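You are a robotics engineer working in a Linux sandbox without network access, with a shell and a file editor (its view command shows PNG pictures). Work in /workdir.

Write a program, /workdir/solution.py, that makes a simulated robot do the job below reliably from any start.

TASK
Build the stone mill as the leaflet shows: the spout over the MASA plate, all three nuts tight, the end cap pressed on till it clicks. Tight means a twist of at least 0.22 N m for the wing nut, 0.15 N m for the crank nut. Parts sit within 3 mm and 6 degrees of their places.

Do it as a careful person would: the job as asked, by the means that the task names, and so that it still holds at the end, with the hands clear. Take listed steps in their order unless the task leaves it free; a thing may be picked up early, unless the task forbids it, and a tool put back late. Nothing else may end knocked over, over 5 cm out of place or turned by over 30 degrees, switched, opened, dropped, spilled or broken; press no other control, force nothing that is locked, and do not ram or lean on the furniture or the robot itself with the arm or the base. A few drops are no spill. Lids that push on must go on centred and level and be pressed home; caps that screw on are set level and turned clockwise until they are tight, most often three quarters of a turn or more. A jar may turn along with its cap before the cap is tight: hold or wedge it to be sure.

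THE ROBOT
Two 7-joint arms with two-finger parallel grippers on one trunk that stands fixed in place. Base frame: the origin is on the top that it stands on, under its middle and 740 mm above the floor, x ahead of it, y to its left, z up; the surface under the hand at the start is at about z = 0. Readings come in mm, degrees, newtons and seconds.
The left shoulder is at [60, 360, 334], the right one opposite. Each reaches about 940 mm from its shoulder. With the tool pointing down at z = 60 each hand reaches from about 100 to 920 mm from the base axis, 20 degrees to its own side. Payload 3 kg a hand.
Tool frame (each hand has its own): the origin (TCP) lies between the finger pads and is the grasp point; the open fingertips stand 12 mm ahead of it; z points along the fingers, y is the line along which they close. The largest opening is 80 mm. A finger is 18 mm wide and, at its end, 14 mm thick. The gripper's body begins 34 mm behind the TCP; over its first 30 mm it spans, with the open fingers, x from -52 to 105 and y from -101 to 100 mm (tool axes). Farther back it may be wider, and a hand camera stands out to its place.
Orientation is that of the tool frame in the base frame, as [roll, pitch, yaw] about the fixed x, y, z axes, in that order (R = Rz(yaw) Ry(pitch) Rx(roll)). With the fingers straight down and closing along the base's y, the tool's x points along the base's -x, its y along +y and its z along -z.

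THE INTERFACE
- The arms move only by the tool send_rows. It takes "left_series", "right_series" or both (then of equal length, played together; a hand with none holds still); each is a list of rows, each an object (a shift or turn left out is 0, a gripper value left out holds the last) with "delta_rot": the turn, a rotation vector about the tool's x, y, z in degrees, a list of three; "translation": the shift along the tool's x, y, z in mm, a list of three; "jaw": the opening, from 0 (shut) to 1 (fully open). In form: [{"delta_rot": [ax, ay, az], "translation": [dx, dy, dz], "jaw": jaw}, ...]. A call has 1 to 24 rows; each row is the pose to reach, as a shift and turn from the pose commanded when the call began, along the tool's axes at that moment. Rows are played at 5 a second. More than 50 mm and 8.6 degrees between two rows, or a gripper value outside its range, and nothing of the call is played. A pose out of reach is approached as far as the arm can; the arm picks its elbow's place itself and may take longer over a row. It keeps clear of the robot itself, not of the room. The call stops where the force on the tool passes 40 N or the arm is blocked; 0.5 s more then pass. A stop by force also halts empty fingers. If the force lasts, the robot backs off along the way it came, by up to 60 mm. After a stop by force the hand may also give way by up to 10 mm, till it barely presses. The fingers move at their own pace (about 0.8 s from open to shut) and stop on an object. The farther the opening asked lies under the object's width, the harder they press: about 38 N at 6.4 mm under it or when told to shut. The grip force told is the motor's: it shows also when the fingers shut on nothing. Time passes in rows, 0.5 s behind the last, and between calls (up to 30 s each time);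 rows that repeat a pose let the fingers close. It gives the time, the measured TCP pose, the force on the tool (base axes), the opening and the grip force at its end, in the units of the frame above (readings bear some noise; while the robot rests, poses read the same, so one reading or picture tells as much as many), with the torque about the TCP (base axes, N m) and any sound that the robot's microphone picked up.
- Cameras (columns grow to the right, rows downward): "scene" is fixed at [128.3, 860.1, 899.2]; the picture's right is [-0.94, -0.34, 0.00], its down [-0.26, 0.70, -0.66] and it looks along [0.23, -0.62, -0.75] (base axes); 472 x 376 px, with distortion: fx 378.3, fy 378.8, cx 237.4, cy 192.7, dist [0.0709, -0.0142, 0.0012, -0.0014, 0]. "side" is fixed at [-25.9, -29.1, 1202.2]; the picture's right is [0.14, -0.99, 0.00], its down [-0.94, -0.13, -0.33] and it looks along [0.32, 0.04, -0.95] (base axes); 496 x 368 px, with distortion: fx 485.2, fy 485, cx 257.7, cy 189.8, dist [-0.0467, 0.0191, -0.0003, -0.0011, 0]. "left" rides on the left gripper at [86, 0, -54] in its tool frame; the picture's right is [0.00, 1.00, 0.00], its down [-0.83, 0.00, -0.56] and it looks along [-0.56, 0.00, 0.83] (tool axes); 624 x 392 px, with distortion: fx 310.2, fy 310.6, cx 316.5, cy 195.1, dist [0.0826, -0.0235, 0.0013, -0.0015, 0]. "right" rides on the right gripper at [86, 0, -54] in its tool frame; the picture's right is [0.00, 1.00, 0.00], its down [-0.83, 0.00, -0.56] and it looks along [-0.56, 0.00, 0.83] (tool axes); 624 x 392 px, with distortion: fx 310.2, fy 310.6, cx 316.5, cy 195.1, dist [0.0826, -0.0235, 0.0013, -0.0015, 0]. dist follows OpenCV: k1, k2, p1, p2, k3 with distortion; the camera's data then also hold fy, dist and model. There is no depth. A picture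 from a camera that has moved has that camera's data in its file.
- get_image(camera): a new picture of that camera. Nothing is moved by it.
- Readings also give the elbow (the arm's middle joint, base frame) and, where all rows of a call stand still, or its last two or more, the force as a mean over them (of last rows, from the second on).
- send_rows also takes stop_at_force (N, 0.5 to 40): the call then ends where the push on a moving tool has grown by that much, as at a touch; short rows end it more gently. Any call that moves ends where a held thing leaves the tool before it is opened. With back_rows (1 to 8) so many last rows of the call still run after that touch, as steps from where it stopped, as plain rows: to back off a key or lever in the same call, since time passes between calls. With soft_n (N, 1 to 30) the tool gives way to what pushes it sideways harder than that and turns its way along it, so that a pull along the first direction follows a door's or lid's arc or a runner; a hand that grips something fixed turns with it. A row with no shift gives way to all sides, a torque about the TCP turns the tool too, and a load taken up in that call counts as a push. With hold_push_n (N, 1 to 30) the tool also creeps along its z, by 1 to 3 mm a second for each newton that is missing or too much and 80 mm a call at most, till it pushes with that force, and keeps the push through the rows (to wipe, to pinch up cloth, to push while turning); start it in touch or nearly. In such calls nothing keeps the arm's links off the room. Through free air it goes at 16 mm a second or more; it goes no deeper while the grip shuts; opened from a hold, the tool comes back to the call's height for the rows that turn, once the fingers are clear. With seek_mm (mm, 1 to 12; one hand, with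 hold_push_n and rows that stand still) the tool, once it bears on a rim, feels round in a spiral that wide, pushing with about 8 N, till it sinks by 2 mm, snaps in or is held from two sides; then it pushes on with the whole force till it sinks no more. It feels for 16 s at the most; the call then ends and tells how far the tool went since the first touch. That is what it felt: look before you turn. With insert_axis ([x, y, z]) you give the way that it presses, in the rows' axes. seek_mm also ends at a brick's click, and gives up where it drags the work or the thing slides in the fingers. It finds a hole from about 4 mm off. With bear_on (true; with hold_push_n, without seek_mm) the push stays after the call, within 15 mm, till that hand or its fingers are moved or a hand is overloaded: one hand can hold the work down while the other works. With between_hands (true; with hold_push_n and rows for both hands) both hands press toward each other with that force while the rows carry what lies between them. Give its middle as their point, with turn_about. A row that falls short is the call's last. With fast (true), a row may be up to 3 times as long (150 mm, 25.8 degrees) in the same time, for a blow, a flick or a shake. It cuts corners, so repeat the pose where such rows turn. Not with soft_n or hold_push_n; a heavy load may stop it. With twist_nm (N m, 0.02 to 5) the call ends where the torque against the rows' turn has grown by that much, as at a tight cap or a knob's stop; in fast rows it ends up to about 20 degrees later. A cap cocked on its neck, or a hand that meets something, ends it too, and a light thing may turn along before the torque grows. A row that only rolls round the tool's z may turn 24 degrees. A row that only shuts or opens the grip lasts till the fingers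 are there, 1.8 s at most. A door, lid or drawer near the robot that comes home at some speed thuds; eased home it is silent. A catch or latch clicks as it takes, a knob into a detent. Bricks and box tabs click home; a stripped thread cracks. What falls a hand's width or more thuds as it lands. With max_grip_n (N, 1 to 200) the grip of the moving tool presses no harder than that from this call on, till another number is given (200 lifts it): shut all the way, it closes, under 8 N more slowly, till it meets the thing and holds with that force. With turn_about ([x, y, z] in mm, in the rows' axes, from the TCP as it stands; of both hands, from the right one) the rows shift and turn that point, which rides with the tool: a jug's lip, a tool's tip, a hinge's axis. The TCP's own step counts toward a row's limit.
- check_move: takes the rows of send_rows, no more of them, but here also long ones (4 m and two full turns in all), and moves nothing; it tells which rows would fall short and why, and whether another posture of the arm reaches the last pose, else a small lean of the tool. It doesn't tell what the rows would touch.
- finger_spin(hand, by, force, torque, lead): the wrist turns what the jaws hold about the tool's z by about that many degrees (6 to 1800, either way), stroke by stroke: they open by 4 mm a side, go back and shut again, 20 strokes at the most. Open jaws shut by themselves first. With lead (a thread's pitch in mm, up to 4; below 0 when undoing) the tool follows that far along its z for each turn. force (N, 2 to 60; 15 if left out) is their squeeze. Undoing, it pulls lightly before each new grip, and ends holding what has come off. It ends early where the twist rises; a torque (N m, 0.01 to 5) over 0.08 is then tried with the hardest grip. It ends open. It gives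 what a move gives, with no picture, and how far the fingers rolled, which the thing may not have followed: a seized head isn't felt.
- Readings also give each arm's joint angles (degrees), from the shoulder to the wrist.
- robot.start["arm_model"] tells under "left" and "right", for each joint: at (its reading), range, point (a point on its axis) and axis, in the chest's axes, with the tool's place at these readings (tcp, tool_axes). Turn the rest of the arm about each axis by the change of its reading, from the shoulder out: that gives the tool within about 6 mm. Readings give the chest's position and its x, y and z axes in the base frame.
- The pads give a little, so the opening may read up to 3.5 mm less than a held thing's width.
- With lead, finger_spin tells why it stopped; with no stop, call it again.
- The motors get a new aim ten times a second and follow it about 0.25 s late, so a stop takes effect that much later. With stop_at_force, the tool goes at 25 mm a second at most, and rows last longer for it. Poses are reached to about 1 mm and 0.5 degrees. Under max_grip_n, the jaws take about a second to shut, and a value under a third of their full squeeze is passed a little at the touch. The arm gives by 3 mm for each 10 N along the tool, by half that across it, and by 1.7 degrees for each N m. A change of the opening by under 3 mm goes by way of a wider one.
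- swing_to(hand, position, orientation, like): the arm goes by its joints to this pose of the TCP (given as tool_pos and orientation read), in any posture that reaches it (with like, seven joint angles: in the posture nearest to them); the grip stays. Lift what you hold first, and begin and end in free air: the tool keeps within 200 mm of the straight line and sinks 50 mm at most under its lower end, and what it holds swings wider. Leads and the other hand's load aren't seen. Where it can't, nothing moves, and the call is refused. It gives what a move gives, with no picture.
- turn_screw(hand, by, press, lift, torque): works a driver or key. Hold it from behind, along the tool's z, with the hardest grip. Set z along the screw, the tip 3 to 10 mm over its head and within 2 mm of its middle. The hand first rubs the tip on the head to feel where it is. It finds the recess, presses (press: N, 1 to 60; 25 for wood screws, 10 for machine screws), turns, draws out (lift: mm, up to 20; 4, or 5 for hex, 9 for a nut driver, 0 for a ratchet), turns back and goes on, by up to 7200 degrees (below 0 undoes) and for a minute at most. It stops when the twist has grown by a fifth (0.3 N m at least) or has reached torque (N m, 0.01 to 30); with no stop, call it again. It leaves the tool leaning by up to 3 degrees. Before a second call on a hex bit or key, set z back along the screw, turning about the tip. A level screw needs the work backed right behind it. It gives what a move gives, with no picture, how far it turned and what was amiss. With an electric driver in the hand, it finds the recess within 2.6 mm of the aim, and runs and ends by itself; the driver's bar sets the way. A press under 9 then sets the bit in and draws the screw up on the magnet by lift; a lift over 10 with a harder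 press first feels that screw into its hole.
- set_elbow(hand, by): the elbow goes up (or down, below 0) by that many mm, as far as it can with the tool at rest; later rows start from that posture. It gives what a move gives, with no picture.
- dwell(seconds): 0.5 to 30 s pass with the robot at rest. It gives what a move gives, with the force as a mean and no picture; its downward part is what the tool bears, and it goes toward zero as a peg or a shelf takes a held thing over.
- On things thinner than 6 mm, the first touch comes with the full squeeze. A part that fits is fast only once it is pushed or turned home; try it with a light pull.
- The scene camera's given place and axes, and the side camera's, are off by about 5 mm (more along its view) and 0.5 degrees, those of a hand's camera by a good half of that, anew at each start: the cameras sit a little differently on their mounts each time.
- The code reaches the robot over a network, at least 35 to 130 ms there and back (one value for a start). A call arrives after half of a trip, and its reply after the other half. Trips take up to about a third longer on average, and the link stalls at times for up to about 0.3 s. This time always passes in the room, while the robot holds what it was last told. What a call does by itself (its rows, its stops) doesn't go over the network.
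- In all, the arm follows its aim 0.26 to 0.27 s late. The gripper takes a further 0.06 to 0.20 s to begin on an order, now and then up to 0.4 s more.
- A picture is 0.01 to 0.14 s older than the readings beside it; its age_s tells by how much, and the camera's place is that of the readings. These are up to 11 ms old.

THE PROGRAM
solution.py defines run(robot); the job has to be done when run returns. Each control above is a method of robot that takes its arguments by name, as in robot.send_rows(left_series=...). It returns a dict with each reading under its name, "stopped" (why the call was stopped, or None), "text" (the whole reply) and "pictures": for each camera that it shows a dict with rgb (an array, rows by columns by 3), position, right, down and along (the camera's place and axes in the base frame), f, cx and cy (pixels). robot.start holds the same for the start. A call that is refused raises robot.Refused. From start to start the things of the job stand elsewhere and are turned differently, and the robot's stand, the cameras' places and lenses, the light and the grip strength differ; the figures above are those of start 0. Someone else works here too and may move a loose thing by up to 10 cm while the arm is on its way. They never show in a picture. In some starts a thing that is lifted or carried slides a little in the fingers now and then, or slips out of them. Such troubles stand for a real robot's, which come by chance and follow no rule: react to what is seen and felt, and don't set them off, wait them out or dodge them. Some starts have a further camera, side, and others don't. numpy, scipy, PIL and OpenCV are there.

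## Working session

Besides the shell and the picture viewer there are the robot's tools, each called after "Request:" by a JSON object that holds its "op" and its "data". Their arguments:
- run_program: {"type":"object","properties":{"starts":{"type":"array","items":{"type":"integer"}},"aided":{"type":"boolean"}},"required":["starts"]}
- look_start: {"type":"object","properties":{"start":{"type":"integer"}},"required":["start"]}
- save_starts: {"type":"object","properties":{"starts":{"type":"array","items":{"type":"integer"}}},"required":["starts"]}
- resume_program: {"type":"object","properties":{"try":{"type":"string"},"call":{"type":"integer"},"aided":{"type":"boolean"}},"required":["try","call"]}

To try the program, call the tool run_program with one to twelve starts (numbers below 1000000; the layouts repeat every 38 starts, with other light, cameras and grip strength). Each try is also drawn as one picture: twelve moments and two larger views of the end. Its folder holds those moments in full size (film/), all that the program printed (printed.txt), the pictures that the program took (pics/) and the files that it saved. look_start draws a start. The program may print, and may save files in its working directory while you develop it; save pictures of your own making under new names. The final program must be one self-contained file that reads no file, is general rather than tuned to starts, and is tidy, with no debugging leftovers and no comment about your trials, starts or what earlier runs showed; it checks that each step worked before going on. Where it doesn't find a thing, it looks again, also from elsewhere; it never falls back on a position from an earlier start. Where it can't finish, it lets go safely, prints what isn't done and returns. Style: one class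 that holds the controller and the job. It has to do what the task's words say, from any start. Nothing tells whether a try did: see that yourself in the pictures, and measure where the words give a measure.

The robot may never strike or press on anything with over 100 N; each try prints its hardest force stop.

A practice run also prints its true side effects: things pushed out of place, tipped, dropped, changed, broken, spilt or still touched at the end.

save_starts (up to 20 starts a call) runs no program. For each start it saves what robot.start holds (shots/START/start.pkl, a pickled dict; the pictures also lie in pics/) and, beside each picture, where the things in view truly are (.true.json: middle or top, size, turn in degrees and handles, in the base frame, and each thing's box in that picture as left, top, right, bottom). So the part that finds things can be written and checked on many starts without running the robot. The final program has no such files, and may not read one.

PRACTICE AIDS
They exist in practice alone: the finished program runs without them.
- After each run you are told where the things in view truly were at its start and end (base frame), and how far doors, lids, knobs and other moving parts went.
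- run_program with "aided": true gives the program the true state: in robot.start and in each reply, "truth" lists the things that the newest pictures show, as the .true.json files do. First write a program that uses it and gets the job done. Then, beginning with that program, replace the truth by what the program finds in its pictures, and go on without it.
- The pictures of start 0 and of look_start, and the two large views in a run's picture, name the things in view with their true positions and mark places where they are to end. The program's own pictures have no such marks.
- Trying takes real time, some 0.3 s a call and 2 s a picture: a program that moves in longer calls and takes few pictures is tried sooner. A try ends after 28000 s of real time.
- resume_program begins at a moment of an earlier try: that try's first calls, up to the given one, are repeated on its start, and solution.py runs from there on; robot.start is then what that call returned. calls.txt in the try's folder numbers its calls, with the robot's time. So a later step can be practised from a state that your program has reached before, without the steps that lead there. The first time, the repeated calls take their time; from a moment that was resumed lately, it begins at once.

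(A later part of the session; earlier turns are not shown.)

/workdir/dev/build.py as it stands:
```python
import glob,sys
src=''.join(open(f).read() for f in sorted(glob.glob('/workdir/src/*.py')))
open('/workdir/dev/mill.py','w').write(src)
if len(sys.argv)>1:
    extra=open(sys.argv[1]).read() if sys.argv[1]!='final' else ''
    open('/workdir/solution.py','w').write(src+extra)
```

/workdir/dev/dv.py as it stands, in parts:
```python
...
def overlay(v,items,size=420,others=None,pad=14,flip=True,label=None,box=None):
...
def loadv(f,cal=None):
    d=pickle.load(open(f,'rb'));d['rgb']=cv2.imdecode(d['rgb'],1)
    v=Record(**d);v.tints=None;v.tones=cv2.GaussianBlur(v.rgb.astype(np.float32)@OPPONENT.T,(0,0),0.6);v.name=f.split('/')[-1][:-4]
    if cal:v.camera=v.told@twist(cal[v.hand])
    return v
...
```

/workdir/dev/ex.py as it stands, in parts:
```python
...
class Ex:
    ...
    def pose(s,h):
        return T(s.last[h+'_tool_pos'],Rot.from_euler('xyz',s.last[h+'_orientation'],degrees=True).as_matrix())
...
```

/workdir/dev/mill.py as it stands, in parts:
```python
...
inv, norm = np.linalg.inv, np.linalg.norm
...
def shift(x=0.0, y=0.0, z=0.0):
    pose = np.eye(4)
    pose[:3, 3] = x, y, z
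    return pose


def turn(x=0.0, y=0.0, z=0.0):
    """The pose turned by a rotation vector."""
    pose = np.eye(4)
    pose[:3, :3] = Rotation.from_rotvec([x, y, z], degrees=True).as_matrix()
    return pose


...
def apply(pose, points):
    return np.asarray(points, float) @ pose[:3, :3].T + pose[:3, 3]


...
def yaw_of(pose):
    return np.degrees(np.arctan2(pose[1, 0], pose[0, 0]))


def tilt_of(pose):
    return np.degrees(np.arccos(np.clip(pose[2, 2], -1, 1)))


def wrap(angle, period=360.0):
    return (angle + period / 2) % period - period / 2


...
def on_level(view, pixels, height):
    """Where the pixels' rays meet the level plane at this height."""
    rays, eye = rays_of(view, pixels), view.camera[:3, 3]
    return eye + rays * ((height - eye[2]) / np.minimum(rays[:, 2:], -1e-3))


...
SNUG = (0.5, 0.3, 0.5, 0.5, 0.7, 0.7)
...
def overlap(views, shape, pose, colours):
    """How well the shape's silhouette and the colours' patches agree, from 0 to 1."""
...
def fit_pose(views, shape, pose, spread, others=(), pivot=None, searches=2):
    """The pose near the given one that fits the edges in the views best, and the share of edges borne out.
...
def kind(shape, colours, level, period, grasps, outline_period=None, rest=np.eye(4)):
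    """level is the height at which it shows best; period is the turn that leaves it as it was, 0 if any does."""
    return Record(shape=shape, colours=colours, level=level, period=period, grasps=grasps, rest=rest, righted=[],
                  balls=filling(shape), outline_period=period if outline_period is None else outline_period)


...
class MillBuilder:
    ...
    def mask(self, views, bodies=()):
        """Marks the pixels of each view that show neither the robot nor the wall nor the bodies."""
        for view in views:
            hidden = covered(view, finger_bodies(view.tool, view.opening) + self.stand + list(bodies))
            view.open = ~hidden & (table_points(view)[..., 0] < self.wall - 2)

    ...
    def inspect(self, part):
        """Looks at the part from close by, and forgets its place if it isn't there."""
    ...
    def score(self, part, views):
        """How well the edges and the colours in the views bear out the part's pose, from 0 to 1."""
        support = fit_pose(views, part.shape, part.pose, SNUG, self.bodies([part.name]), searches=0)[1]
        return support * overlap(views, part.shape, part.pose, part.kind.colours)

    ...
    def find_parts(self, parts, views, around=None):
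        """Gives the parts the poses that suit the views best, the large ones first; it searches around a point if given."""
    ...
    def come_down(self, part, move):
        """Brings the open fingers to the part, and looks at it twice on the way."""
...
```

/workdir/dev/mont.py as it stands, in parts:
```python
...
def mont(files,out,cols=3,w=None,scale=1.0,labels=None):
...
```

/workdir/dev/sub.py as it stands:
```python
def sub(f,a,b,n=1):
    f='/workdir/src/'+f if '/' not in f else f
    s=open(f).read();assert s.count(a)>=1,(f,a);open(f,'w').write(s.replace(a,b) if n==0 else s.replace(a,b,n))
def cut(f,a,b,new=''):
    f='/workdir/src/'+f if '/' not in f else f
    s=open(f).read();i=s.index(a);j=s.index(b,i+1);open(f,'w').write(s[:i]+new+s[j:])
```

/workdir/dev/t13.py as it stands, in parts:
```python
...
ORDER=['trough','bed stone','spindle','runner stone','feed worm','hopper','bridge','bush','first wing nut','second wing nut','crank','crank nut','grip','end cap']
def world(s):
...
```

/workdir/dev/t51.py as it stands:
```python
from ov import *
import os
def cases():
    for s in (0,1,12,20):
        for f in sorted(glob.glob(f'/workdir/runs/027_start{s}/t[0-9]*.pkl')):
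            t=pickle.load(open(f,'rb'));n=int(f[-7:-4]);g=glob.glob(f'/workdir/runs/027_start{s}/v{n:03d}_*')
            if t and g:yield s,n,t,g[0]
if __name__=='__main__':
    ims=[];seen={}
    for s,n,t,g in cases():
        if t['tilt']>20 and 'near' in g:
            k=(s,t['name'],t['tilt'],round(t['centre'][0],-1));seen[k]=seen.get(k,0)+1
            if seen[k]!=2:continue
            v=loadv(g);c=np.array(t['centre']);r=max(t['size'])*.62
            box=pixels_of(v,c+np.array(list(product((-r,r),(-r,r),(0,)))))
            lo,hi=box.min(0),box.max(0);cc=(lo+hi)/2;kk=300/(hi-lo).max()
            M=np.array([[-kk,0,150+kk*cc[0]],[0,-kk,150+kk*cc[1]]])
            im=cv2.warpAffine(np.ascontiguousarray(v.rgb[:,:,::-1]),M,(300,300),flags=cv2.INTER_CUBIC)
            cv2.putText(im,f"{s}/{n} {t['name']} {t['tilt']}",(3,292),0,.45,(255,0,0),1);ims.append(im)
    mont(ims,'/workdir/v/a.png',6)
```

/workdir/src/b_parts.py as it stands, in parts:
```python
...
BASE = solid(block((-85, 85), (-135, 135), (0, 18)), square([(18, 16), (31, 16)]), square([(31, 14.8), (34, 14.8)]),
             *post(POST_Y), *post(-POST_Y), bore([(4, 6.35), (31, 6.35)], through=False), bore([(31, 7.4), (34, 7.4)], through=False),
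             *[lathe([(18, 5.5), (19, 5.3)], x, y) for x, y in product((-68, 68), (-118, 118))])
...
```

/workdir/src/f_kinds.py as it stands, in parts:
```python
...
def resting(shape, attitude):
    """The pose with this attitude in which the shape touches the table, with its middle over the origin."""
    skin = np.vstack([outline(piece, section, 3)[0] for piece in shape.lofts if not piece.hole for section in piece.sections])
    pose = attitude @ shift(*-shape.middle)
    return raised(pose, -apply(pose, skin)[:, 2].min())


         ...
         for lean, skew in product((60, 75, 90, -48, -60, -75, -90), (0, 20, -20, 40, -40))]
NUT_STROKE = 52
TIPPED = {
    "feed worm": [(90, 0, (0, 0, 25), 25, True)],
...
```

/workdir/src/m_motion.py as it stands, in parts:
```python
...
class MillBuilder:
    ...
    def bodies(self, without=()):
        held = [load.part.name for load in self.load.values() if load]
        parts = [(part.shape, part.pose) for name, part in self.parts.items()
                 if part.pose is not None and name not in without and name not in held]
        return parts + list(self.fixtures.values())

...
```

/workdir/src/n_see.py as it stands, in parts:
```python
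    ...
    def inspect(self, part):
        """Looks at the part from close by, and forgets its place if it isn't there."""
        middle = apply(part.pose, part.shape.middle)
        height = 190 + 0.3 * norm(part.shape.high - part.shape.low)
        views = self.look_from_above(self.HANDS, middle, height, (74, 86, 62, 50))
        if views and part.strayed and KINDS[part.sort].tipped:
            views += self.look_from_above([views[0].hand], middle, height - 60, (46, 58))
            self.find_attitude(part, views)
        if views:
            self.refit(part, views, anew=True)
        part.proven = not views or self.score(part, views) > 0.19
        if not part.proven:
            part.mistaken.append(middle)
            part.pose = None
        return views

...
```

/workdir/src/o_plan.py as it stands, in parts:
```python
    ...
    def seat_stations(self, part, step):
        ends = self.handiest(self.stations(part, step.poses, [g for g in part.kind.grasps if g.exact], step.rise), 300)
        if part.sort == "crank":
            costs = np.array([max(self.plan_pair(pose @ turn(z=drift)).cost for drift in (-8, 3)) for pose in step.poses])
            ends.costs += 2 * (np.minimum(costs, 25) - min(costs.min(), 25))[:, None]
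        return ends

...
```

```bash
cd /workdir; export OMP_NUM_THREADS=1 OPENBLAS_NUM_THREADS=1; python3 - <<'EOF'
import sys;sys.path.insert(0,'dev')
from sub import *
sub('src/o_plan.py','''        if part.sort == "crank":
            costs = np.array([max(self.plan_pair''','''        if part.sort == "spindle":
            ends.costs += np.array([wrap(yaw_of(pose) - HANDY_CRANK_YAW, 90) / 20 for pose in step.poses])[:, None] ** 2
        if part.sort == "crank":
            costs = np.array([max(self.plan_pair''')
sub('src/f_kinds.py','NUT_STROKE = 52\n','NUT_STROKE, HANDY_CRANK_YAW = 52, 112\n')
EOF
python3 dev/build.py; cat dev/h14.py; cd dev; python3 - <<'EOF'
from t51 import *
for s,n,t,g in cases():print(s,n,g.split('/')[-1][5:-4],t['name'],np.round(t['centre']),t['tilt'],t['yaw'])
EOF
```

```text
def tr(b,part,near=None):
    n=TN[part.sort][0];ts=[t for t in (b.robot.truth or []) if t['name']==n]
    if near is not None:ts.sort(key=lambda t:norm(np.array(t['centre'][:2])-near[:2]))
    return ts[0] if ts else None
def drop(b,name,H,speed,tilt,rng):
    p=b.parts[name];b.tag=name
    st=b.holds(p);move=b.best_transfer(st,st,b.transfer_costs(st,st),False);hand=move.hand
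    b.pick(p,move)
    for poses in b.free_poses(p):
        mv=b.plan_carry(hand,np.concatenate([like_poses(q,p.kind) for q in poses[:4]]),H)
        if mv.cost<6:break
    b.travel(hand,mv.place_joints)
    if tilt:
        lean=np.degrees(np.arcsin(b.tool(hand)[2,0]))
        b.glide(hand,(b.commanded(hand)@turn(y=-tilt if lean>10 else tilt),20))
    at=b.carried(hand)[:3,3];b.load[hand]=None;p.pose=None
    a=rng.uniform(0,7);d=np.array([np.cos(a),np.sin(a),0])*speed/5;C=b.commanded(hand)
    if speed:b.glide(hand,(shift(*-2*d)@C,40))
    C=b.commanded(hand)
    b.play(hand,[inv(C)@shift(*d*k)@C for k in range(1,5)],[0,move.grasp.opening,move.grasp.opening,move.grasp.opening])
    b.call('dwell',seconds=2)
    b.glide(hand,(raised(b.commanded(hand),max(130-H,1)),30));b.set_jaws(hand,60)
    b.tag=name+'wide';b.look_from_above(b.HANDS,at*(1,1,0),330);t=tr(b,p,at)
    log('DROP',name,H,speed,tilt,'at',at,'->',t and (np.array(t['centre'])-at*(1,1,0),t))
    pickle.dump(t,open(f't{b.nc:03d}.pkl','wb'))
    if not t:return False
    c=np.array(t['centre']);p.pose=shift(c[0],c[1],0)@turn(z=t['yaw']+(180 if name=='crank' else 0))@shift(*-np.array(TN[p.sort][1])*(1,1,0))
    if t['tilt']>20:
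        for el in((74,86,62,50),(50,62)):
            b.tag=name+'near';b.look_from_above(b.HANDS,c,190+0.3*norm(p.shape.high-p.shape.low) if el[0]>60 else 130,el);t=tr(b,p,at);pickle.dump(t,open(f't{b.nc:03d}.pkl','wb'));log('   again',t and (t['centre'],t['tilt'],t['yaw']))
    return t and t['tilt']<20
def run(robot):
    b=Dev(Spy(robot));b.cheat();rng=np.random.default_rng(b.s)
    names=['feed worm','grip','bush','crank nut','end cap','first wing nut','second wing nut','hopper','crank']
    up={n:True for n in names}
    for rnd in range(3):
        for n in names:
            if not up[n]:continue
            H,speed,tilt=[(rng.uniform(45,80),0,0),(rng.uniform(120,250),rng.uniform(60,200),0),(rng.uniform(100,160),150,45)][rnd]
            try:up[n]=drop(b,n,H,speed,tilt,rng)
            except Exception as e:
                log('EXC',n,repr(e));up[n]=False
                for h in b.HANDS:
                    try:b.load[h]=None;b.set_jaws(h,60);b.withdraw(h)
                    except Exception:pass
    print('t',b.state['t'])
0 43 feedwormwide-look_from_above feed worm [ 325. -105.   13.] 90 21.0
0 45 feedwormnear-look_from_above feed worm [ 325. -105.   13.] 90 21.0
0 47 feedwormnear-look_from_above feed worm [ 325. -105.   13.] 90 21.0
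0 77 gripwide-look_from_above crank grip [410. 305.  28.] 0 60.0
0 104 bushwide-look_from_above bearing bush [ 411. -120.   11.] 0 -87.0
0 134 cranknutwide-look_from_above crank nut [ 360. -319.    8.] 0 -90.0
0 153 endcapwide-look_from_above end cap [310. 304.   8.] 0 89.0
0 176 firstwingnutwide-look_from_above wing nut [ 360. -195.   11.] 0 -179.0
0 206 secondwingnutwide-look_from_above wing nut [411. 378.  11.] 0 -146.0
0 228 hopperwide-look_from_above corn hopper [ 241. -272.   27.] 0 177.0
0 253 crankwide-look_from_above mill crank [ 212. -117.   37.] 0 135.0
0 273 gripwide-look_from_above crank grip [460. 305.  28.] 0 60.0
0 295 bushwide-look_from_above bearing bush [ 448. -138.   11.] 0 -85.0
0 313 cranknutwide-look_from_above crank nut [ 342. -327.    8.] 0 -90.0
0 335 endcapwide-look_from_above end cap [337. 301.   8.] 0 90.0
0 356 firstwingnutwide-look_from_above wing nut [ 261. -184.    7.] 97 -90.0
0 358 firstwingnutnear-look_from_above wing nut [ 261. -184.    7.] 97 -90.0
0 365 firstwingnutnear-look_from_above wing nut [ 261. -184.    7.] 97 -90.0
0 385 secondwingnutwide-look_from_above wing nut [384. 384.   7.] 97 -83.0
0 387 secondwingnutnear-look_from_above wing nut [384. 384.   7.] 97 -83.0
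0 389 secondwingnutnear-look_from_above wing nut [384. 384.   7.] 97 -83.0
0 412 hopperwide-look_from_above corn hopper [ 258. -357.   27.] 0 142.0
0 459 gripwide-look_from_above crank grip [176. 403.  13.] 94 -64.0
0 463 gripnear-look_from_above crank grip [176. 403.  13.] 94 -64.0
0 486 bushwide-look_from_above bearing bush [ 375. -105.   12.] 68 164.0
0 488 bushnear-look_from_above bearing bush [ 375. -105.   12.] 68 164.0
0 493 bushnear-look_from_above bearing bush [ 375. -105.   12.] 68 164.0
0 535 endcapwide-look_from_above end cap [461. 324.   8.] 0 170.0
0 557 hopperwide-look_from_above corn hopper [ 332. -287.   34.] 17 108.0
1 41 feedwormwide-look_from_above feed worm [386. 215.  14.] 90 150.0
1 43 feedwormnear-look_from_above feed worm [386. 215.  14.] 90 150.0
1 45 feedwormnear-look_from_above feed worm [386. 215.  14.] 90 150.0
1 62 gripwide-look_from_above crank grip [435. 404.  28.] 0 -119.0
1 127 endcapwide-look_from_above end cap [435. 305.   8.] 0 176.0
1 168 secondwingnutwide-look_from_above wing nut [309. 255.  11.] 0 -118.0
1 209 crankwide-look_from_above mill crank [ 319. -224.   77.] 26 -146.0
1 211 cranknear-look_from_above mill crank [ 319. -224.   77.] 26 -146.0
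1 217 cranknear-look_from_above mill crank [ 319. -224.   77.] 26 -146.0
1 242 gripwide-look_from_above crank grip [437. 403.  28.] 0 -120.0
1 260 endcapwide-look_from_above end cap [435. 296.   8.] 0 149.0
1 288 secondwingnutwide-look_from_above wing nut [296. 244.  11.] 0 -118.0
1 308 gripwide-look_from_above crank grip [247. 385.  15.] 80 96.0
1 311 gripnear-look_from_above crank grip [247. 385.  15.] 80 96.0
1 317 gripnear-look_from_above crank grip [247. 385.  15.] 80 96.0
1 341 endcapwide-look_from_above end cap [454. 267.   8.] 0 -145.0
12 36 feedwormwide-look_from_above feed worm [ 335. -245.   25.] 0 -75.0
12 56 gripwide-look_from_above crank grip [410. 255.  28.] 0 150.0
12 77 bushwide-look_from_above bearing bush [459. 380.  11.] 0 120.0
12 125 endcapwide-look_from_above end cap [ 285. -319.    8.] 0 118.0
12 151 firstwingnutwide-look_from_above wing nut [186. 206.  11.] 0 0.0
12 174 secondwingnutwide-look_from_above wing nut [385. 179.  11.] 0 -180.0
12 195 hopperwide-look_from_above corn hopper [ 259. -452.   39.] 60 -138.0
12 197 hoppernear-look_from_above corn hopper [ 259. -452.   39.] 60 -138.0
12 207 hoppernear-look_from_above corn hopper [ 258. -452.   39.] 60 -138.0
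12 238 crankwide-look_from_above mill crank [ 218. -275.   37.] 0 -120.0
12 257 feedwormwide-look_from_above feed worm [ 370. -242.   25.] 0 -75.0
12 278 gripwide-look_from_above crank grip [428. 277.  28.] 0 150.0
12 296 bushwide-look_from_above bearing bush [452. 378.  11.] 0 120.0
12 317 endcapwide-look_from_above end cap [ 385. -346.    8.] 0 91.0
12 342 firstwingnutwide-look_from_above wing nut [159. 104.  11.] 0 60.0
12 365 secondwingnutwide-look_from_above wing nut [373. 201.  11.] 0 -179.0
12 406 feedwormwide-look_from_above feed worm [ 340. -256.   14.] 90 -119.0
12 408 feedwormnear-look_from_above feed worm [ 340. -256.   14.] 90 -119.0
12 416 feedwormnear-look_from_above feed worm [ 340. -256.   14.] 90 -119.0
12 443 gripwide-look_from_above crank grip [269. 307.  17.] 94 75.0
12 445 gripnear-look_from_above crank grip [269. 307.  17.] 94 75.0
12 452 gripnear-look_from_above crank grip [269. 307.  17.] 94 75.0
12 474 bushwide-look_from_above bearing bush [485. 309.  11.] 180 63.0
12 476 bushnear-look_from_above bearing bush [485. 309.  11.] 180 63.0
12 479 bushnear-look_from_above bearing bush [485. 309.  11.] 180 63.0
12 504 endcapwide-look_from_above end cap [ 357. -321.    9.] 85 65.0
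12 506 endcapnear-look_from_above end cap [ 357. -321.    9.] 85 65.0
12 515 endcapnear-look_from_above end cap [ 357. -321.    9.] 85 65.0
12 547 firstwingnutwide-look_from_above wing nut [462. 207.  13.] 51 59.0
12 549 firstwingnutnear-look_from_above wing nut [462. 207.  13.] 51 59.0
12 552 firstwingnutnear-look_from_above wing nut [462. 207.  13.] 51 59.0
12 582 secondwingnutwide-look_from_above wing nut [359. 195.   7.] 97 179.0
12 584 secondwingnutnear-look_from_above wing nut [359. 195.   7.] 97 179.0
12 590 secondwingnutnear-look_from_above wing nut [359. 195.   7.] 97 179.0
20 38 feedwormwide-look_from_above feed worm [ 410. -169.   25.] 0 -136.0
20 58 gripwide-look_from_above crank grip [460. 506.  28.] 0 120.0
20 82 bushwide-look_from_above bearing bush [ 360. -245.   11.] 0 120.0
20 100 cranknutwide-look_from_above crank nut [460. -95.   8.] 0 0.0
20 136 firstwingnutwide-look_from_above wing nut [411. 331.  11.] 0 -151.0
20 154 secondwingnutwide-look_from_above wing nut [486. 407.  11.] 0 -120.0
20 177 hopperwide-look_from_above corn hopper [ 247. -127.   39.] 60 -6.0
20 179 hoppernear-look_from_above corn hopper [ 247. -127.   39.] 60 -6.0
20 186 hoppernear-look_from_above corn hopper [ 247. -127.   39.] 60 -6.0
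20 220 feedwormwide-look_from_above feed worm [ 354. -164.   14.] 90 -55.0
20 222 feedwormnear-look_from_above feed worm [ 354. -164.   14.] 90 -55.0
20 228 feedwormnear-look_from_above feed worm [ 354. -164.   14.] 90 -55.0
20 249 gripwide-look_from_above crank grip [439. 531.  28.] 0 121.0
20 270 bushwide-look_from_above bearing bush [ 426. -195.   11.] 0 124.0
20 290 cranknutwide-look_from_above crank nut [415. -93.   8.] 0 30.0
20 311 firstwingnutwide-look_from_above wing nut [373. 325.  11.] 0 -149.0
20 330 secondwingnutwide-look_from_above wing nut [459. 357.  11.] 0 -149.0
20 349 gripwide-look_from_above crank grip [597. 412.  13.] 94 63.0
20 351 gripnear-look_from_above crank grip [597. 412.  13.] 94 63.0
20 354 gripnear-look_from_above crank grip [597. 412.  13.] 94 63.0
20 376 bushwide-look_from_above bearing bush [ 529. -154.   12.] 68 85.0
20 378 bushnear-look_from_above bearing bush [ 529. -154.   12.] 68 85.0
20 381 bushnear-look_from_above bearing bush [ 529. -154.   12.] 68 85.0
20 401 cranknutwide-look_from_above crank nut [ 409. -107.    8.] 0 56.0
20 446 secondwingnutwide-look_from_above wing nut [487. 358.  13.] 51 0.0
20 448 secondwingnutnear-look_from_above wing nut [487. 358.  13.] 51 0.0
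20 451 secondwingnutnear-look_from_above wing nut [487. 358.  13.] 51 0.0
```

```bash
cd /workdir/dev; export OMP_NUM_THREADS=1 OPENBLAS_NUM_THREADS=1; cat > t54.py <<'EOF'
from t51 import *
from t13 import world
class E(MillBuilder):
    def look_from_above(self,*a,**k):return [self.q.pop(0)] if self.q else []
    def note(self,*a):self.out.append(a[1:])
def groups():
    G=[]
    for s,n,t,g in cases():
        if 'wide' in g:G.append([s,t,g,[]])
        else:G[-1][3].append(g)
    return G
NAMES={n.replace(' ',''):n for n in ORDER}
def setup(s,t,g,near):
    b=world(s);b.__class__=E;b.out=[];v=loadv(g);name=NAMES[g.split('_')[-3].split('wide')[0]];b.base=v.base;b.fixtures['base']=(BASE,b.base)
    for n,(P,st) in v.world.items():b.parts[n].pose=P
    p=b.parts[name];p.pose=None;p.strayed=True
    if not near:
        n=int(g.split('/v')[-1][:3]);near=[f for f in sorted(glob.glob(f'/workdir/runs/027_start{s}/v*_{name.replace(" ","")}-come_down.pkl')) if int(f.split('/v')[-1][:3])>n][:1]
    b.q=[loadv(f) for f in near];return b,p,v
if __name__=='__main__':
    G=groups();k,m=int(sys.argv[1]),int(sys.argv[2]);ims=[]
    for s,t,g,near in G[k::m]:
        if len(sys.argv)>3 and not any(a in g for a in sys.argv[3:]):continue
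        b,p,v=setup(s,t,g,near);t0=time.time();c=np.array(t['centre'])
        if not b.q:continue
        b.find_parts([p],[v],on_level(v,[v.centre],0)[0]);t1=time.time()
        o=f"{s} {v.name[:22]:22} true{t['tilt']:4} "
        if p.pose is None:print(o,'NOT FOUND',flush=True);continue
        o+=f"wide: tilt{tilt_of(p.pose):4.0f} err{norm((apply(p.pose,p.shape.middle)-c)[:2]):5.1f} | "
        vs=b.inspect(p)
        if p.pose is None:print(o,'REJECTED',b.out,flush=True);continue
        ax=p.pose[:3,2];o+=f"near{len(vs)}: tilt{tilt_of(p.pose):4.0f} err{apply(p.pose,p.shape.middle)-c} axis{np.degrees(np.arctan2(ax[1],ax[0])):5.0f}/{t['yaw']:.0f} score {b.score(p,vs):.2f} {[(float(a),x) for a,x in b.out[0][0]] if b.out else ''} {t1-t0:.0f}+{time.time()-t1:.0f}s"
        print(o,flush=True)
        if t['tilt']>20:cv2.imwrite(f'/tmp/tip/{s}_{v.name[:4]}.png',overlay(vs[-1],[(p.shape,p.pose)],300,label=f"{s} {v.name[:16]} {t['tilt']}/{tilt_of(p.pose):.0f}"))
EOF
mkdir -p /tmp/tip; (timeout 560 python3 t54.py 0 2 > /tmp/a0.txt 2>&1 &); timeout 560 python3 t54.py 1 2 > /tmp/a1.txt 2>&1; sleep 10; cat /tmp/a0.txt /tmp/a1.txt | sort -k2.6 | cut -c1-230
```

```text
12 v077_bushwide-look_fro true   0 wide: tilt   0 err  0.3 | near1: tilt   0 err[0.17 0.14 0.  ] axis -164/120 score 0.60 [(0.6, 0), (0.16, 68), (0.15, 90), (0.09, 180)] 0+1s
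20 v270_bushwide-look_fro true   0 wide: tilt   0 err  0.6 | near1: tilt   0 err[-0.44  0.39 -0.  ] axis   23/124 score 0.64 [(0.64, 0), (0.2, 68), (0.17, 90), (0.08, 180)] 0+1s
12 v296_bushwide-look_fro true   0 wide: tilt   0 err  1.0 | near1: tilt   0 err[0.09 0.54 0.  ] axis -178/120 score 0.58 [(0.58, 0), (0.17, 68), (0.18, 90), (0.08, 180)] 0+1s
20 v082_bushwide-look_fro true   0 wide: tilt   0 err  1.2 | near1: tilt   0 err[ 0.46  1.35 -0.  ] axis  161/120 score 0.67 [(0.66, 0), (0.11, 68), (0.14, 90), (0.16, 180)] 0+1s
0 v295_bushwide-look_fro true   0 wide: tilt   0 err  1.5 | near1: tilt   0 err[ 1.23 -0.66  0.  ] axis -131/-85 score 0.68 [(0.68, 0), (0.23, 68), (0.2, 90), (0.09, 180)] 1+1s
0 v104_bushwide-look_fro true   0 wide: tilt   0 err  1.8 | near1: tilt   0 err[ 0.62 -0.56 -0.  ] axis   -2/-87 score 0.66 [(0.67, 0), (0.21, 68), (0.15, 90), (0.09, 180)] 1+1s
0 v486_bushwide-look_fro true  68 wide: tilt  68 err  1.4 | near2: tilt  68 err[ 1.35 -0.18  0.22] axis   81/164 score 0.38 [(0.15, 0), (0.35, 68), (0.15, 90), (0.14, 180)] 1+2s
20 v376_bushwide-look_fro true  68 wide: tilt 180 err  3.0 | near2: tilt  68 err[0.33 1.14 0.22] axis -178/85 score 0.47 [(0.21, 0), (0.41, 68), (0.15, 90), (0.14, 180)] 1+2s
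12 v474_bushwide-look_fro true 180 wide: tilt 180 err  0.8 | near2: tilt 180 err[-0.19 -0.23  0.  ] axis -101/63 score 0.40 [(0.2, 0), (0.14, 68), (0.15, 90), (0.36, 180)] 0+2s
0 v134_cranknutwide-look true   0 wide: tilt   0 err  0.6 | near1: tilt   0 err[ 1.04 -0.15  0.  ] axis -177/-90 score 0.67 [(0.67, 0), (0.18, 90), (0.23, 180)] 0+1s
0 v313_cranknutwide-look true   0 wide: tilt   0 err  1.0 | near1: tilt   0 err[ 1.08 -0.13 -0.  ] axis -168/-90 score 0.60 [(0.61, 0), (0.18, 90), (0.26, 180)] 0+1s
20 v290_cranknutwide-look true   0 wide: tilt   0 err  1.3 | near1: tilt   0 err[ 0.39  0.81 -0.  ] axis  163/30 score 0.68 [(0.68, 0), (0.24, 90), (0.24, 180)] 0+0s
20 v100_cranknutwide-look true   0 wide: tilt   0 err  1.7 | near1: tilt   0 err[-0.42  1.42 -0.  ] axis  -60/0 score 0.62 [(0.62, 0), (0.21, 90), (0.23, 180)] 0+0s
12 v238_crankwide-look_fr true   0 wide: tilt   0 err  0.5 | near1: tilt   0 err[-1.53 -0.44 -0.35] axis  -93/-120 score 0.46 [(0.44, 0), (0.01, 97), (0.01, 97)] 1+2s
0 v253_crankwide-look_fr true   0 wide: tilt   0 err  1.2 | near1: tilt   0 err[ 0.7  -1.96 -0.35] axis  137/135 score 0.41 [(0.4, 0), (0.0, 97), (0.02, 97)] 1+2s
1 v209_crankwide-look_fr true  26 wide: tilt   0 err 17.0 |  REJECTED [([(np.float64(0.11), 0), (np.float64(0.02), 97), (np.float64(0.01), 97)],)]
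0 v153_endcapwide-look_f true   0 wide: tilt   0 err  0.7 | near1: tilt   0 err[ 0.06  0.28 -0.1 ] axis  -63/89 score 0.70 [(0.7, 0), (0.2, 90), (0.6, 180)] 0+0s
12 v317_endcapwide-look_f true   0 wide: tilt   0 err  0.8 | near1: tilt   0 err[ 0.09 -0.65 -0.1 ] axis -174/91 score 0.62 [(0.63, 0), (0.21, 90), (0.5, 180)] 0+0s
0 v335_endcapwide-look_f true   0 wide: tilt   0 err  0.9 | near1: tilt   0 err[ 0.56  0.61 -0.1 ] axis -148/90 score 0.72 [(0.72, 0), (0.2, 90), (0.61, 180)] 0+0s
12 v125_endcapwide-look_f true   0 wide: tilt   0 err  1.5 | near1: tilt   0 err[-0.14 -1.07 -0.1 ] axis -154/118 score 0.64 [(0.64, 0), (0.22, 90), (0.51, 180)] 0+0s
1 v260_endcapwide-look_f true   0 wide: tilt   0 err  1.6 | near1: tilt   0 err[ 0.44  0.84 -0.1 ] axis   95/149 score 0.67 [(0.67, 0), (0.24, 90), (0.58, 180)] 0+0s
1 v127_endcapwide-look_f true   0 wide: tilt   0 err  1.8 | near1: tilt   0 err[ 0.75  0.02 -0.1 ] axis  113/176 score 0.66 [(0.66, 0), (0.31, 90), (0.57, 180)] 0+0s
12 v504_endcapwide-look_f true  85 wide: tilt   0 err  1.5 | near2: tilt  90 err[ 0.19 -0.66  0.39] axis  -25/65 score 0.43 [(0.24, 0), (0.37, 90), (0.23, 180)] 0+1s
12 v036_feedwormwide-look true   0 wide: tilt   0 err  0.4 | near1: tilt   0 err[ 1.08 -0.39 -0.  ] axis  -38/-75 score 0.27 [(0.25, 0), (0.04, 90)] 0+1s
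20 v038_feedwormwide-look true   0 wide: tilt   0 err  1.0 | near1: tilt   0 err[-0.44  0.52 -0.  ] axis   10/-136 score 0.39 [(0.29, 0), (0.07, 90)] 0+1s
12 v257_feedwormwide-look true   0 wide: tilt   0 err  1.8 | near1: tilt   0 err[ 0.5  -0.19 -0.  ] axis  -45/-75 score 0.29 [(0.26, 0), (0.06, 90)] 0+1s
20 v220_feedwormwide-look true  90 wide: tilt   0 err  7.7 |  REJECTED [([(np.float64(0.08), 0), (np.float64(0.04), 90)],)]
0 v043_feedwormwide-look true  90 wide: tilt   0 err 14.9 |  REJECTED [([(np.float64(0.04), 0), (np.float64(0.06), 90)],)]
1 v041_feedwormwide-look true  90 wide: tilt  90 err  2.2 |  REJECTED [([(np.float64(0.07), 0), (np.float64(0.08), 90)],)]
12 v406_feedwormwide-look true  90 wide: tilt  90 err  2.7 |  REJECTED [([(np.float64(0.06), 0), (np.float64(0.07), 90)],)]
12 v342_firstwingnutwide- true   0 wide: tilt   0 err  0.3 | near1: tilt   0 err[ 0.89  0.37 -0.65] axis  -68/60 score 0.38 [(0.38, 0), (0.01, 97), (0.04, 51)] 0+1s
12 v151_firstwingnutwide- true   0 wide: tilt   0 err  0.7 | near1: tilt   0 err[ 0.1  -0.53 -0.65] axis -128/0 score 0.36 [(0.36, 0), (0.01, 97), (0.05, 51)] 0+1s
0 v176_firstwingnutwide- true   0 wide: tilt   0 err  1.0 | near1: tilt   0 err[ 1.12 -0.64 -0.65] axis  130/-179 score 0.46 [(0.46, 0), (0.03, 97), (0.12, 51)] 0+1s
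20 v311_firstwingnutwide- true   0 wide: tilt   0 err  2.3 | near1: tilt   0 err[ 0.07 -0.52 -0.65] axis -137/-149 score 0.43 [(0.43, 0), (0.01, 97), (0.11, 51)] 1+1s
20 v136_firstwingnutwide- true   0 wide: tilt  51 err  3.1 | near1: tilt   0 err[-0.73 -0.81 -0.65] axis -116/-151 score 0.45 [(0.44, 0), (0.02, 97), (0.23, 51)] 1+1s
12 v547_firstwingnutwide- true  51 wide: tilt  51 err  0.5 |  REJECTED [([(np.float64(0.09), 0), (np.float64(0.02), 97), (np.float64(0.05), 51)],)]
0 v356_firstwingnutwide- true  97 wide: tilt  97 err  1.0 | near2: tilt  97 err[ 0.59 -0.43  0.68] axis    2/-90 score 0.32 [(0.11, 0), (0.29, 97), (0.1, 51)] 1+2s
0 v077_gripwide-look_fro true   0 wide: tilt   0 err  0.3 | near1: tilt   0 err[ 0.18  0.04 -0.35] axis  115/60 score 0.39 [(0.39, 0), (0.02, 90)] 0+0s
0 v273_gripwide-look_fro true   0 wide: tilt   0 err  0.5 | near1: tilt   0 err[-2.06  0.63 -0.35] axis -115/60 score 0.54 [(0.54, 0), (0.08, 90)] 0+0s
12 v278_gripwide-look_fro true   0 wide: tilt   0 err  0.6 | near1: tilt   0 err[ 0.01  0.44 -0.35] axis   45/150 score 0.29 [(0.3, 0), (0.02, 90)] 0+0s
12 v056_gripwide-look_fro true   0 wide: tilt   0 err  0.6 | near1: tilt   0 err[-1.11  0.13 -0.35] axis   54/150 score 0.33 [(0.34, 0), (0.02, 90)] 0+0s
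1 v242_gripwide-look_fro true   0 wide: tilt   0 err  0.7 | near1: tilt   0 err[ 0.68  0.74 -0.35] axis  104/-120 score 0.39 [(0.39, 0), (0.01, 90)] 0+0s
1 v062_gripwide-look_fro true   0 wide: tilt   0 err  1.1 | near1: tilt   0 err[-0.31  0.72 -0.35] axis -145/-119 score 0.54 [(0.53, 0), (0.14, 90)] 0+0s
20 v058_gripwide-look_fro true   0 wide: tilt   0 err  2.0 | near1: tilt   0 err[-0.19 -0.49 -0.35] axis   16/120 score 0.46 [(0.46, 0), (0.01, 90)] 0+0s
20 v249_gripwide-look_fro true   0 wide: tilt   0 err  2.8 | near1: tilt   0 err[-0.4  -0.56 -0.35] axis   44/121 score 0.46 [(0.45, 0), (0.06, 90)] 0+0s
1 v308_gripwide-look_fro true  80  NOT FOUND
0 v459_gripwide-look_fro true  94  NOT FOUND
12 v443_gripwide-look_fro true  94  NOT FOUND
20 v349_gripwide-look_fro true  94 wide: tilt  90 err  1.7 |  REJECTED [([(np.float64(0.08), 0), (np.float64(0.08), 90)],)]
0 v228_hopperwide-look_f true   0 wide: tilt   0 err  1.0 | near1: tilt   0 err[ 1.1  -0.31  0.  ] axis   47/177 score 0.43 [(0.39, 0), (0.06, 60), (0.01, 180)] 1+1s
0 v412_hopperwide-look_f true   0 wide: tilt   0 err  1.1 | near1: tilt   0 err[ 0.93 -0.5   0.  ] axis   32/142 score 0.45 [(0.43, 0), (0.05, 60), (0.01, 180)] 1+1s
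20 v177_hopperwide-look_f true  60 wide: tilt  60 err  0.8 |  REJECTED [([(np.float64(0.05), 0), (np.float64(0.05), 60), (np.float64(0.04), 180)],)]
12 v195_hopperwide-look_f true  60 wide: tilt  60 err  1.1 |  REJECTED [([(np.float64(0.01), 0), (np.float64(0.03), 60), (np.float64(0.01), 180)],)]
0 v206_secondwingnutwide true   0 wide: tilt   0 err  0.6 | near1: tilt   0 err[-0.7  -0.22 -0.65] axis   97/-146 score 0.31 [(0.31, 0), (0.01, 97), (0.04, 51)] 0+1s
20 v330_secondwingnutwide true   0 wide: tilt   0 err  0.9 | near1: tilt   0 err[-0.34 -0.41 -0.65] axis -137/-149 score 0.40 [(0.4, 0), (0.01, 97), (0.04, 51)] 1+1s
20 v154_secondwingnutwide true   0 wide: tilt   0 err  0.9 | near1: tilt   0 err[-0.64 -0.67 -0.65] axis -148/-120 score 0.21 [(0.21, 0), (0.02, 97), (0.02, 51)] 1+1s
1 v288_secondwingnutwide true   0 wide: tilt   0 err  1.0 | near1: tilt   0 err[-0.15 -1.46 -0.65] axis  144/-118 score 0.21 [(0.2, 0), (0.02, 97), (0.04, 51)] 1+1s
1 v168_secondwingnutwide true   0 wide: tilt   0 err  1.3 | near1: tilt   0 err[ 0.57 -1.57 -0.65] axis  158/-118 score 0.23 [(0.22, 0), (0.03, 97), (0.04, 51)] 1+1s
12 v365_secondwingnutwide true   0 wide: tilt   0 err  1.6 | near1: tilt   0 err[ 0.81 -0.76 -0.65] axis -174/-179 score 0.30 [(0.3, 0), (0.02, 97), (0.04, 51)] 0+1s
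12 v174_secondwingnutwide true   0 wide: tilt   0 err  1.7 | near1: tilt   0 err[-0.85  0.54 -0.65] axis  103/-180 score 0.23 [(0.23, 0), (0.01, 97), (0.04, 51)] 0+1s
0 v385_secondwingnutwide true  97 wide: tilt  97 err  0.7 | near2: tilt  97 err[1.07 0.36 0.68] axis -174/-83 score 0.41 [(0.06, 0), (0.37, 97), (0.03, 51)] 0+2s
12 v582_secondwingnutwide true  97 wide: tilt  97 err  1.1 | near2: tilt  97 err[-0.51  1.23  0.68] axis  -91/179 score 0.37 [(0.09, 0), (0.27, 97), (0.05, 51)] 0+2s
```

```bash
cd /workdir/dev; export OMP_NUM_THREADS=1 OPENBLAS_NUM_THREADS=1; cat > t55.py <<'EOF'
from t54 import *
ims=[]
for s,t,g,near in groups():
    if t['tilt']>20 and (any(a in g for a in ('worm','grip','hopper')) or t['tilt']==51):
        b,p,v=setup(s,t,g,near);vs=b.q;c=np.array(t['centre']);place=shift(*c[:2])
        sort=min(p.kind.tipped,key=lambda k:abs(tilt_of(k.rest)-t['tilt']))
        b.mask(vs+[v],b.bodies([p.name]))
        fits=[fit_pose(vs,p.shape,place@turn(z=yaw)@sort.rest,(2,2,.01,.01,.01,10),(),place) for yaw in range(0,360,20)]
        pose,sup=max(fits,key=lambda f:f[1]);ax=pose[:3,2]
        print(s,v.name[:20],t['tilt'],c,'err',apply(pose,p.shape.middle)-c,'axis',round(np.degrees(np.arctan2(ax[1],ax[0]))),t['yaw'],'sup',round(sup,2),'ov',round(overlap(vs,p.shape,pose,sort.colours),2),'wide',round(fit_pose([v],p.shape,pose,SNUG,searches=0)[1],2),round(overlap([v],p.shape,pose,sort.colours),2))
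        for w in vs:ims.append(overlay(w,[(p.shape,pose)],250,label=f"{s} {w.name[:14]} {t['tilt']}"))
mont(ims,'/workdir/v/a.png',6)
EOF
python3 t55.py
```

```text
0 v043_feedwormwide-lo 90 [ 325. -105.   13.] err [ 0.39 -0.08 -0.82] axis 111 21.0 sup 0.51 ov 0.77 wide 0.4 0.79
0 v459_gripwide-look_f 94 [176. 403.  13.] err [-0.26 -0.04  0.78] axis 25 -64.0 sup 0.26 ov 0.44 wide 0.36 0.45
1 v041_feedwormwide-lo 90 [386. 215.  14.] err [ 0.86  0.26 -1.82] axis -119 150.0 sup 0.33 ov 0.77 wide 0.22 0.78
1 v308_gripwide-look_f 80 [247. 385.  15.] err [ 0.72  0.39 -1.22] axis -162 96.0 sup 0.45 ov 0.0 wide 0.51 0.0
12 v195_hopperwide-look 60 [ 259. -452.   39.] err [-0.8  -1.32  0.51] axis 19 -138.0 sup 0.27 ov 0.66 wide 0.26 0.63
12 v406_feedwormwide-lo 90 [ 340. -256.   14.] err [ 0.63 -0.62 -1.82] axis -32 -119.0 sup 0.28 ov 0.73 wide 0.18 0.75
12 v443_gripwide-look_f 94 [269. 307.  17.] err [-1.04 -0.02 -3.22] axis 169 75.0 sup 0.53 ov 0.0 wide 0.58 0.0
12 v547_firstwingnutwid 51 [462. 207.  13.] err [-0.54  1.05  0.42] axis -121 59.0 sup 0.54 ov 0.56 wide 0.42 0.49
20 v177_hopperwide-look 60 [ 247. -127.   39.] err [-0.41 -0.37  0.51] axis 78 -6.0 sup 0.33 ov 0.73 wide 0.32 0.51
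20 v220_feedwormwide-lo 90 [ 354. -164.   14.] err [-0.52  0.73 -1.82] axis -144 -55.0 sup 0.35 ov 0.7 wide 0.41 0.76
20 v349_gripwide-look_f 94 [597. 412.  13.] err [-0.1  -0.02  0.78] axis 158 63.0 sup 0.39 ov 0.64 wide 0.34 0.62
20 v446_secondwingnutwi 51 [487. 358.  13.] err [-0.64 -0.52  0.42] axis 0 0.0 sup 0.47 ov 0.59 wide 0.44 0.61
```

View /workdir/v/a.png

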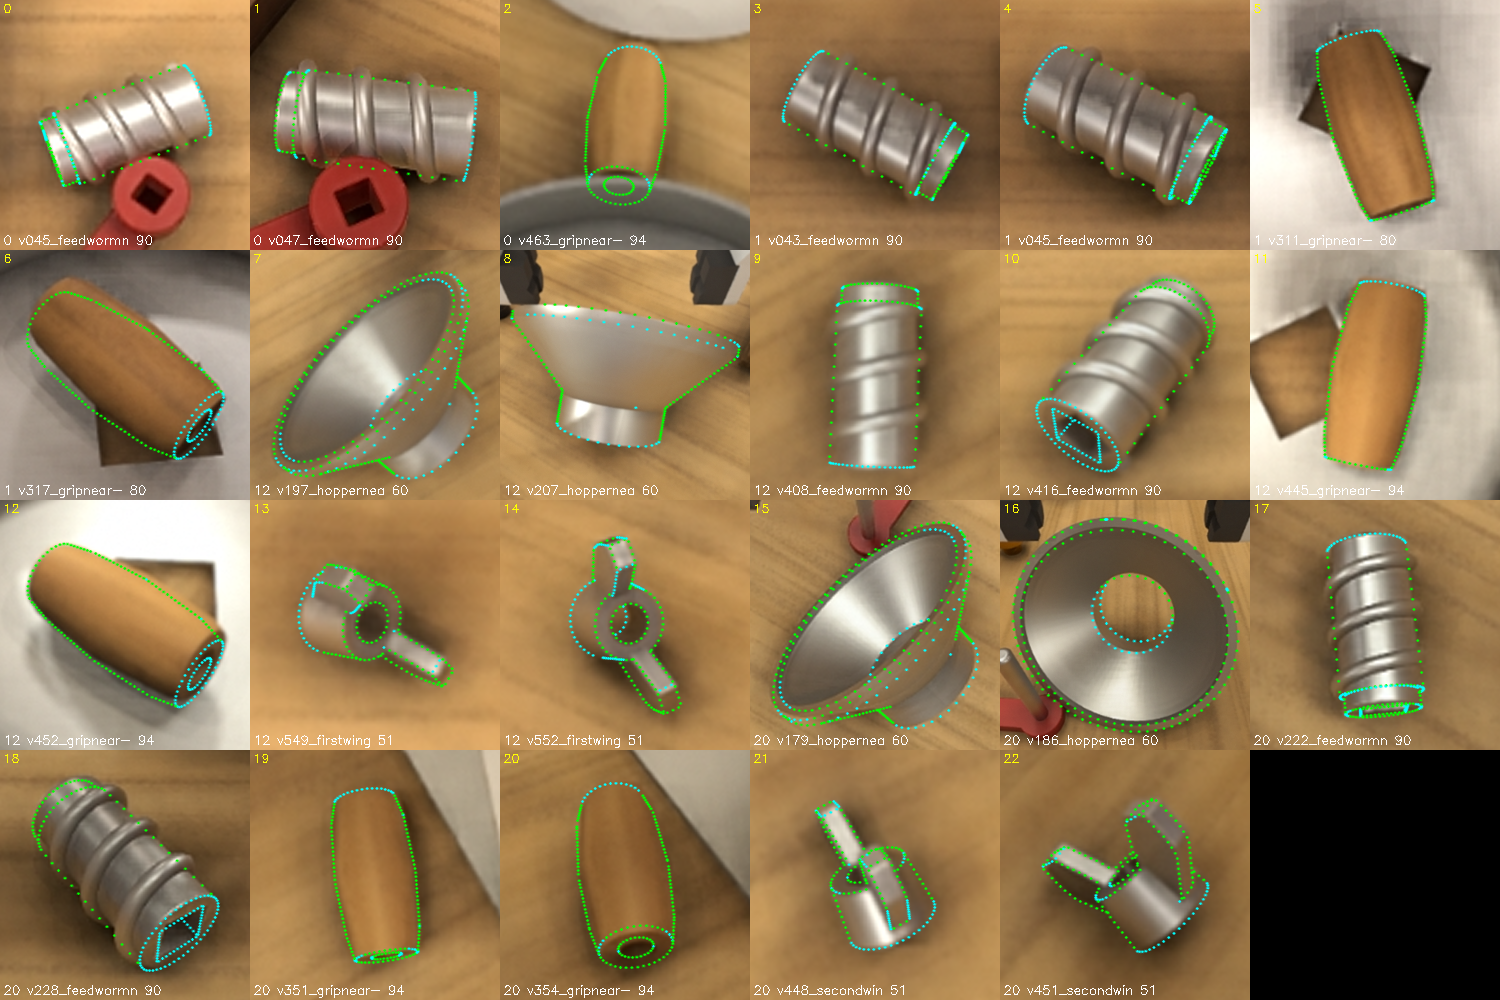

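```bash
cd /workdir; export OMP_NUM_THREADS=1 OPENBLAS_NUM_THREADS=1; python3 - <<'EOF'
import sys;sys.path.insert(0,'dev')
from sub import *
sub('src/f_kinds.py','pose = attitude @ shift(*-shape.middle)','pose = shift(*-apply(attitude, shape.middle)) @ attitude')
sub('src/n_see.py','self.score(part, views) > 0.19','self.score(part, views) > (0.13 if part.kind.righted else 0.19)')
EOF
python3 dev/build.py; cd dev; sed -i "s/        if len(sys.argv)>3 and not any(a in g for a in sys.argv\[3:\]):continue/        if len(sys.argv)>3 and t['tilt']<20 and not any(a in g for a in sys.argv[3:]):continue/" t54.py;  (timeout 560 python3 t54.py 0 2 worm > /tmp/a0.txt 2>&1 &); timeout 560 python3 t54.py 1 2 worm > /tmp/a1.txt 2>&1; sleep 6; cat /tmp/a0.txt /tmp/a1.txt | sort -k2.6 | cut -c1-230
```

```text
0 v486_bushwide-look_fro true  68 wide: tilt  68 err  1.4 | near2: tilt  68 err[ 1.35 -0.18  0.22] axis   81/164 score 0.39 [(0.15, 0), (0.34, 68), (0.16, 90), (0.14, 180)] 1+2s
12 v474_bushwide-look_fro true 180 wide: tilt 180 err  0.8 | near2: tilt 180 err[-0.19 -0.23  0.  ] axis -101/63 score 0.40 [(0.2, 0), (0.21, 68), (0.18, 90), (0.36, 180)] 0+2s
1 v209_crankwide-look_fr true  26 wide: tilt   0 err 17.0 |  REJECTED [([(np.float64(0.11), 0), (np.float64(0.01), 97), (np.float64(0.01), 97)],)]
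12 v504_endcapwide-look_f true  85 wide: tilt   0 err  1.5 | near2: tilt  90 err[ 0.19 -0.67  0.39] axis  -25/65 score 0.43 [(0.24, 0), (0.38, 90), (0.23, 180)] 0+1s
12 v036_feedwormwide-look true   0 wide: tilt   0 err  0.4 | near1: tilt   0 err[ 1.08 -0.39 -0.  ] axis  -38/-75 score 0.27 [(0.25, 0), (0.06, 90)] 0+1s
12 v257_feedwormwide-look true   0 wide: tilt   0 err  1.8 | near1: tilt   0 err[ 0.5  -0.19 -0.  ] axis  -45/-75 score 0.29 [(0.26, 0), (0.07, 90)] 0+1s
20 v220_feedwormwide-look true  90 wide: tilt   0 err  7.7 | near2: tilt  90 err[-0.56  1.34 -1.82] axis   35/-55 score 0.24 [(0.08, 0), (0.21, 90)] 0+1s
0 v043_feedwormwide-look true  90 wide: tilt   0 err 14.9 | near2: tilt  90 err[ 8.03 -6.86 -0.82] axis  120/21 score 0.16 [(0.04, 0), (0.16, 90)] 0+1s
1 v041_feedwormwide-look true  90 wide: tilt  90 err  2.2 | near2: tilt  90 err[ 2.04 -0.44 -1.82] axis   60/150 score 0.24 [(0.07, 0), (0.21, 90)] 0+1s
12 v406_feedwormwide-look true  90 wide: tilt  90 err  2.7 | near2: tilt  90 err[ 0.6  -0.18 -1.82] axis  149/-119 score 0.17 [(0.06, 0), (0.15, 90)] 0+1s
0 v356_firstwingnutwide- true  97 wide: tilt  97 err  1.0 | near2: tilt  97 err[ 0.59 -0.06  0.68] axis   -1/-90 score 0.31 [(0.11, 0), (0.28, 97), (0.09, 51)] 1+2s
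1 v308_gripwide-look_fro true  80  NOT FOUND
0 v459_gripwide-look_fro true  94  NOT FOUND
12 v443_gripwide-look_fro true  94  NOT FOUND
20 v349_gripwide-look_fro true  94 wide: tilt  90 err  1.7 | near2: tilt  90 err[-0.11 -0.04  0.78] axis  158/63 score 0.25 [(0.08, 0), (0.23, 90)] 0+1s
12 v195_hopperwide-look_f true  60 wide: tilt  60 err  1.1 | near2: tilt  60 err[-0.84 -1.34  0.51] axis   19/-138 score 0.18 [(0.01, 0), (0.16, 60), (0.01, 180)] 1+1s
0 v385_secondwingnutwide true  97 wide: tilt  97 err  0.7 | near2: tilt  97 err[1.05 0.3  0.68] axis -174/-83 score 0.40 [(0.06, 0), (0.36, 97), (0.11, 51)] 0+2s
12 v582_secondwingnutwide true  97 wide: tilt  97 err  1.1 | near2: tilt  97 err[-0.6   1.19  0.68] axis  -90/179 score 0.37 [(0.09, 0), (0.33, 97), (0.06, 51)] 1+2s
```

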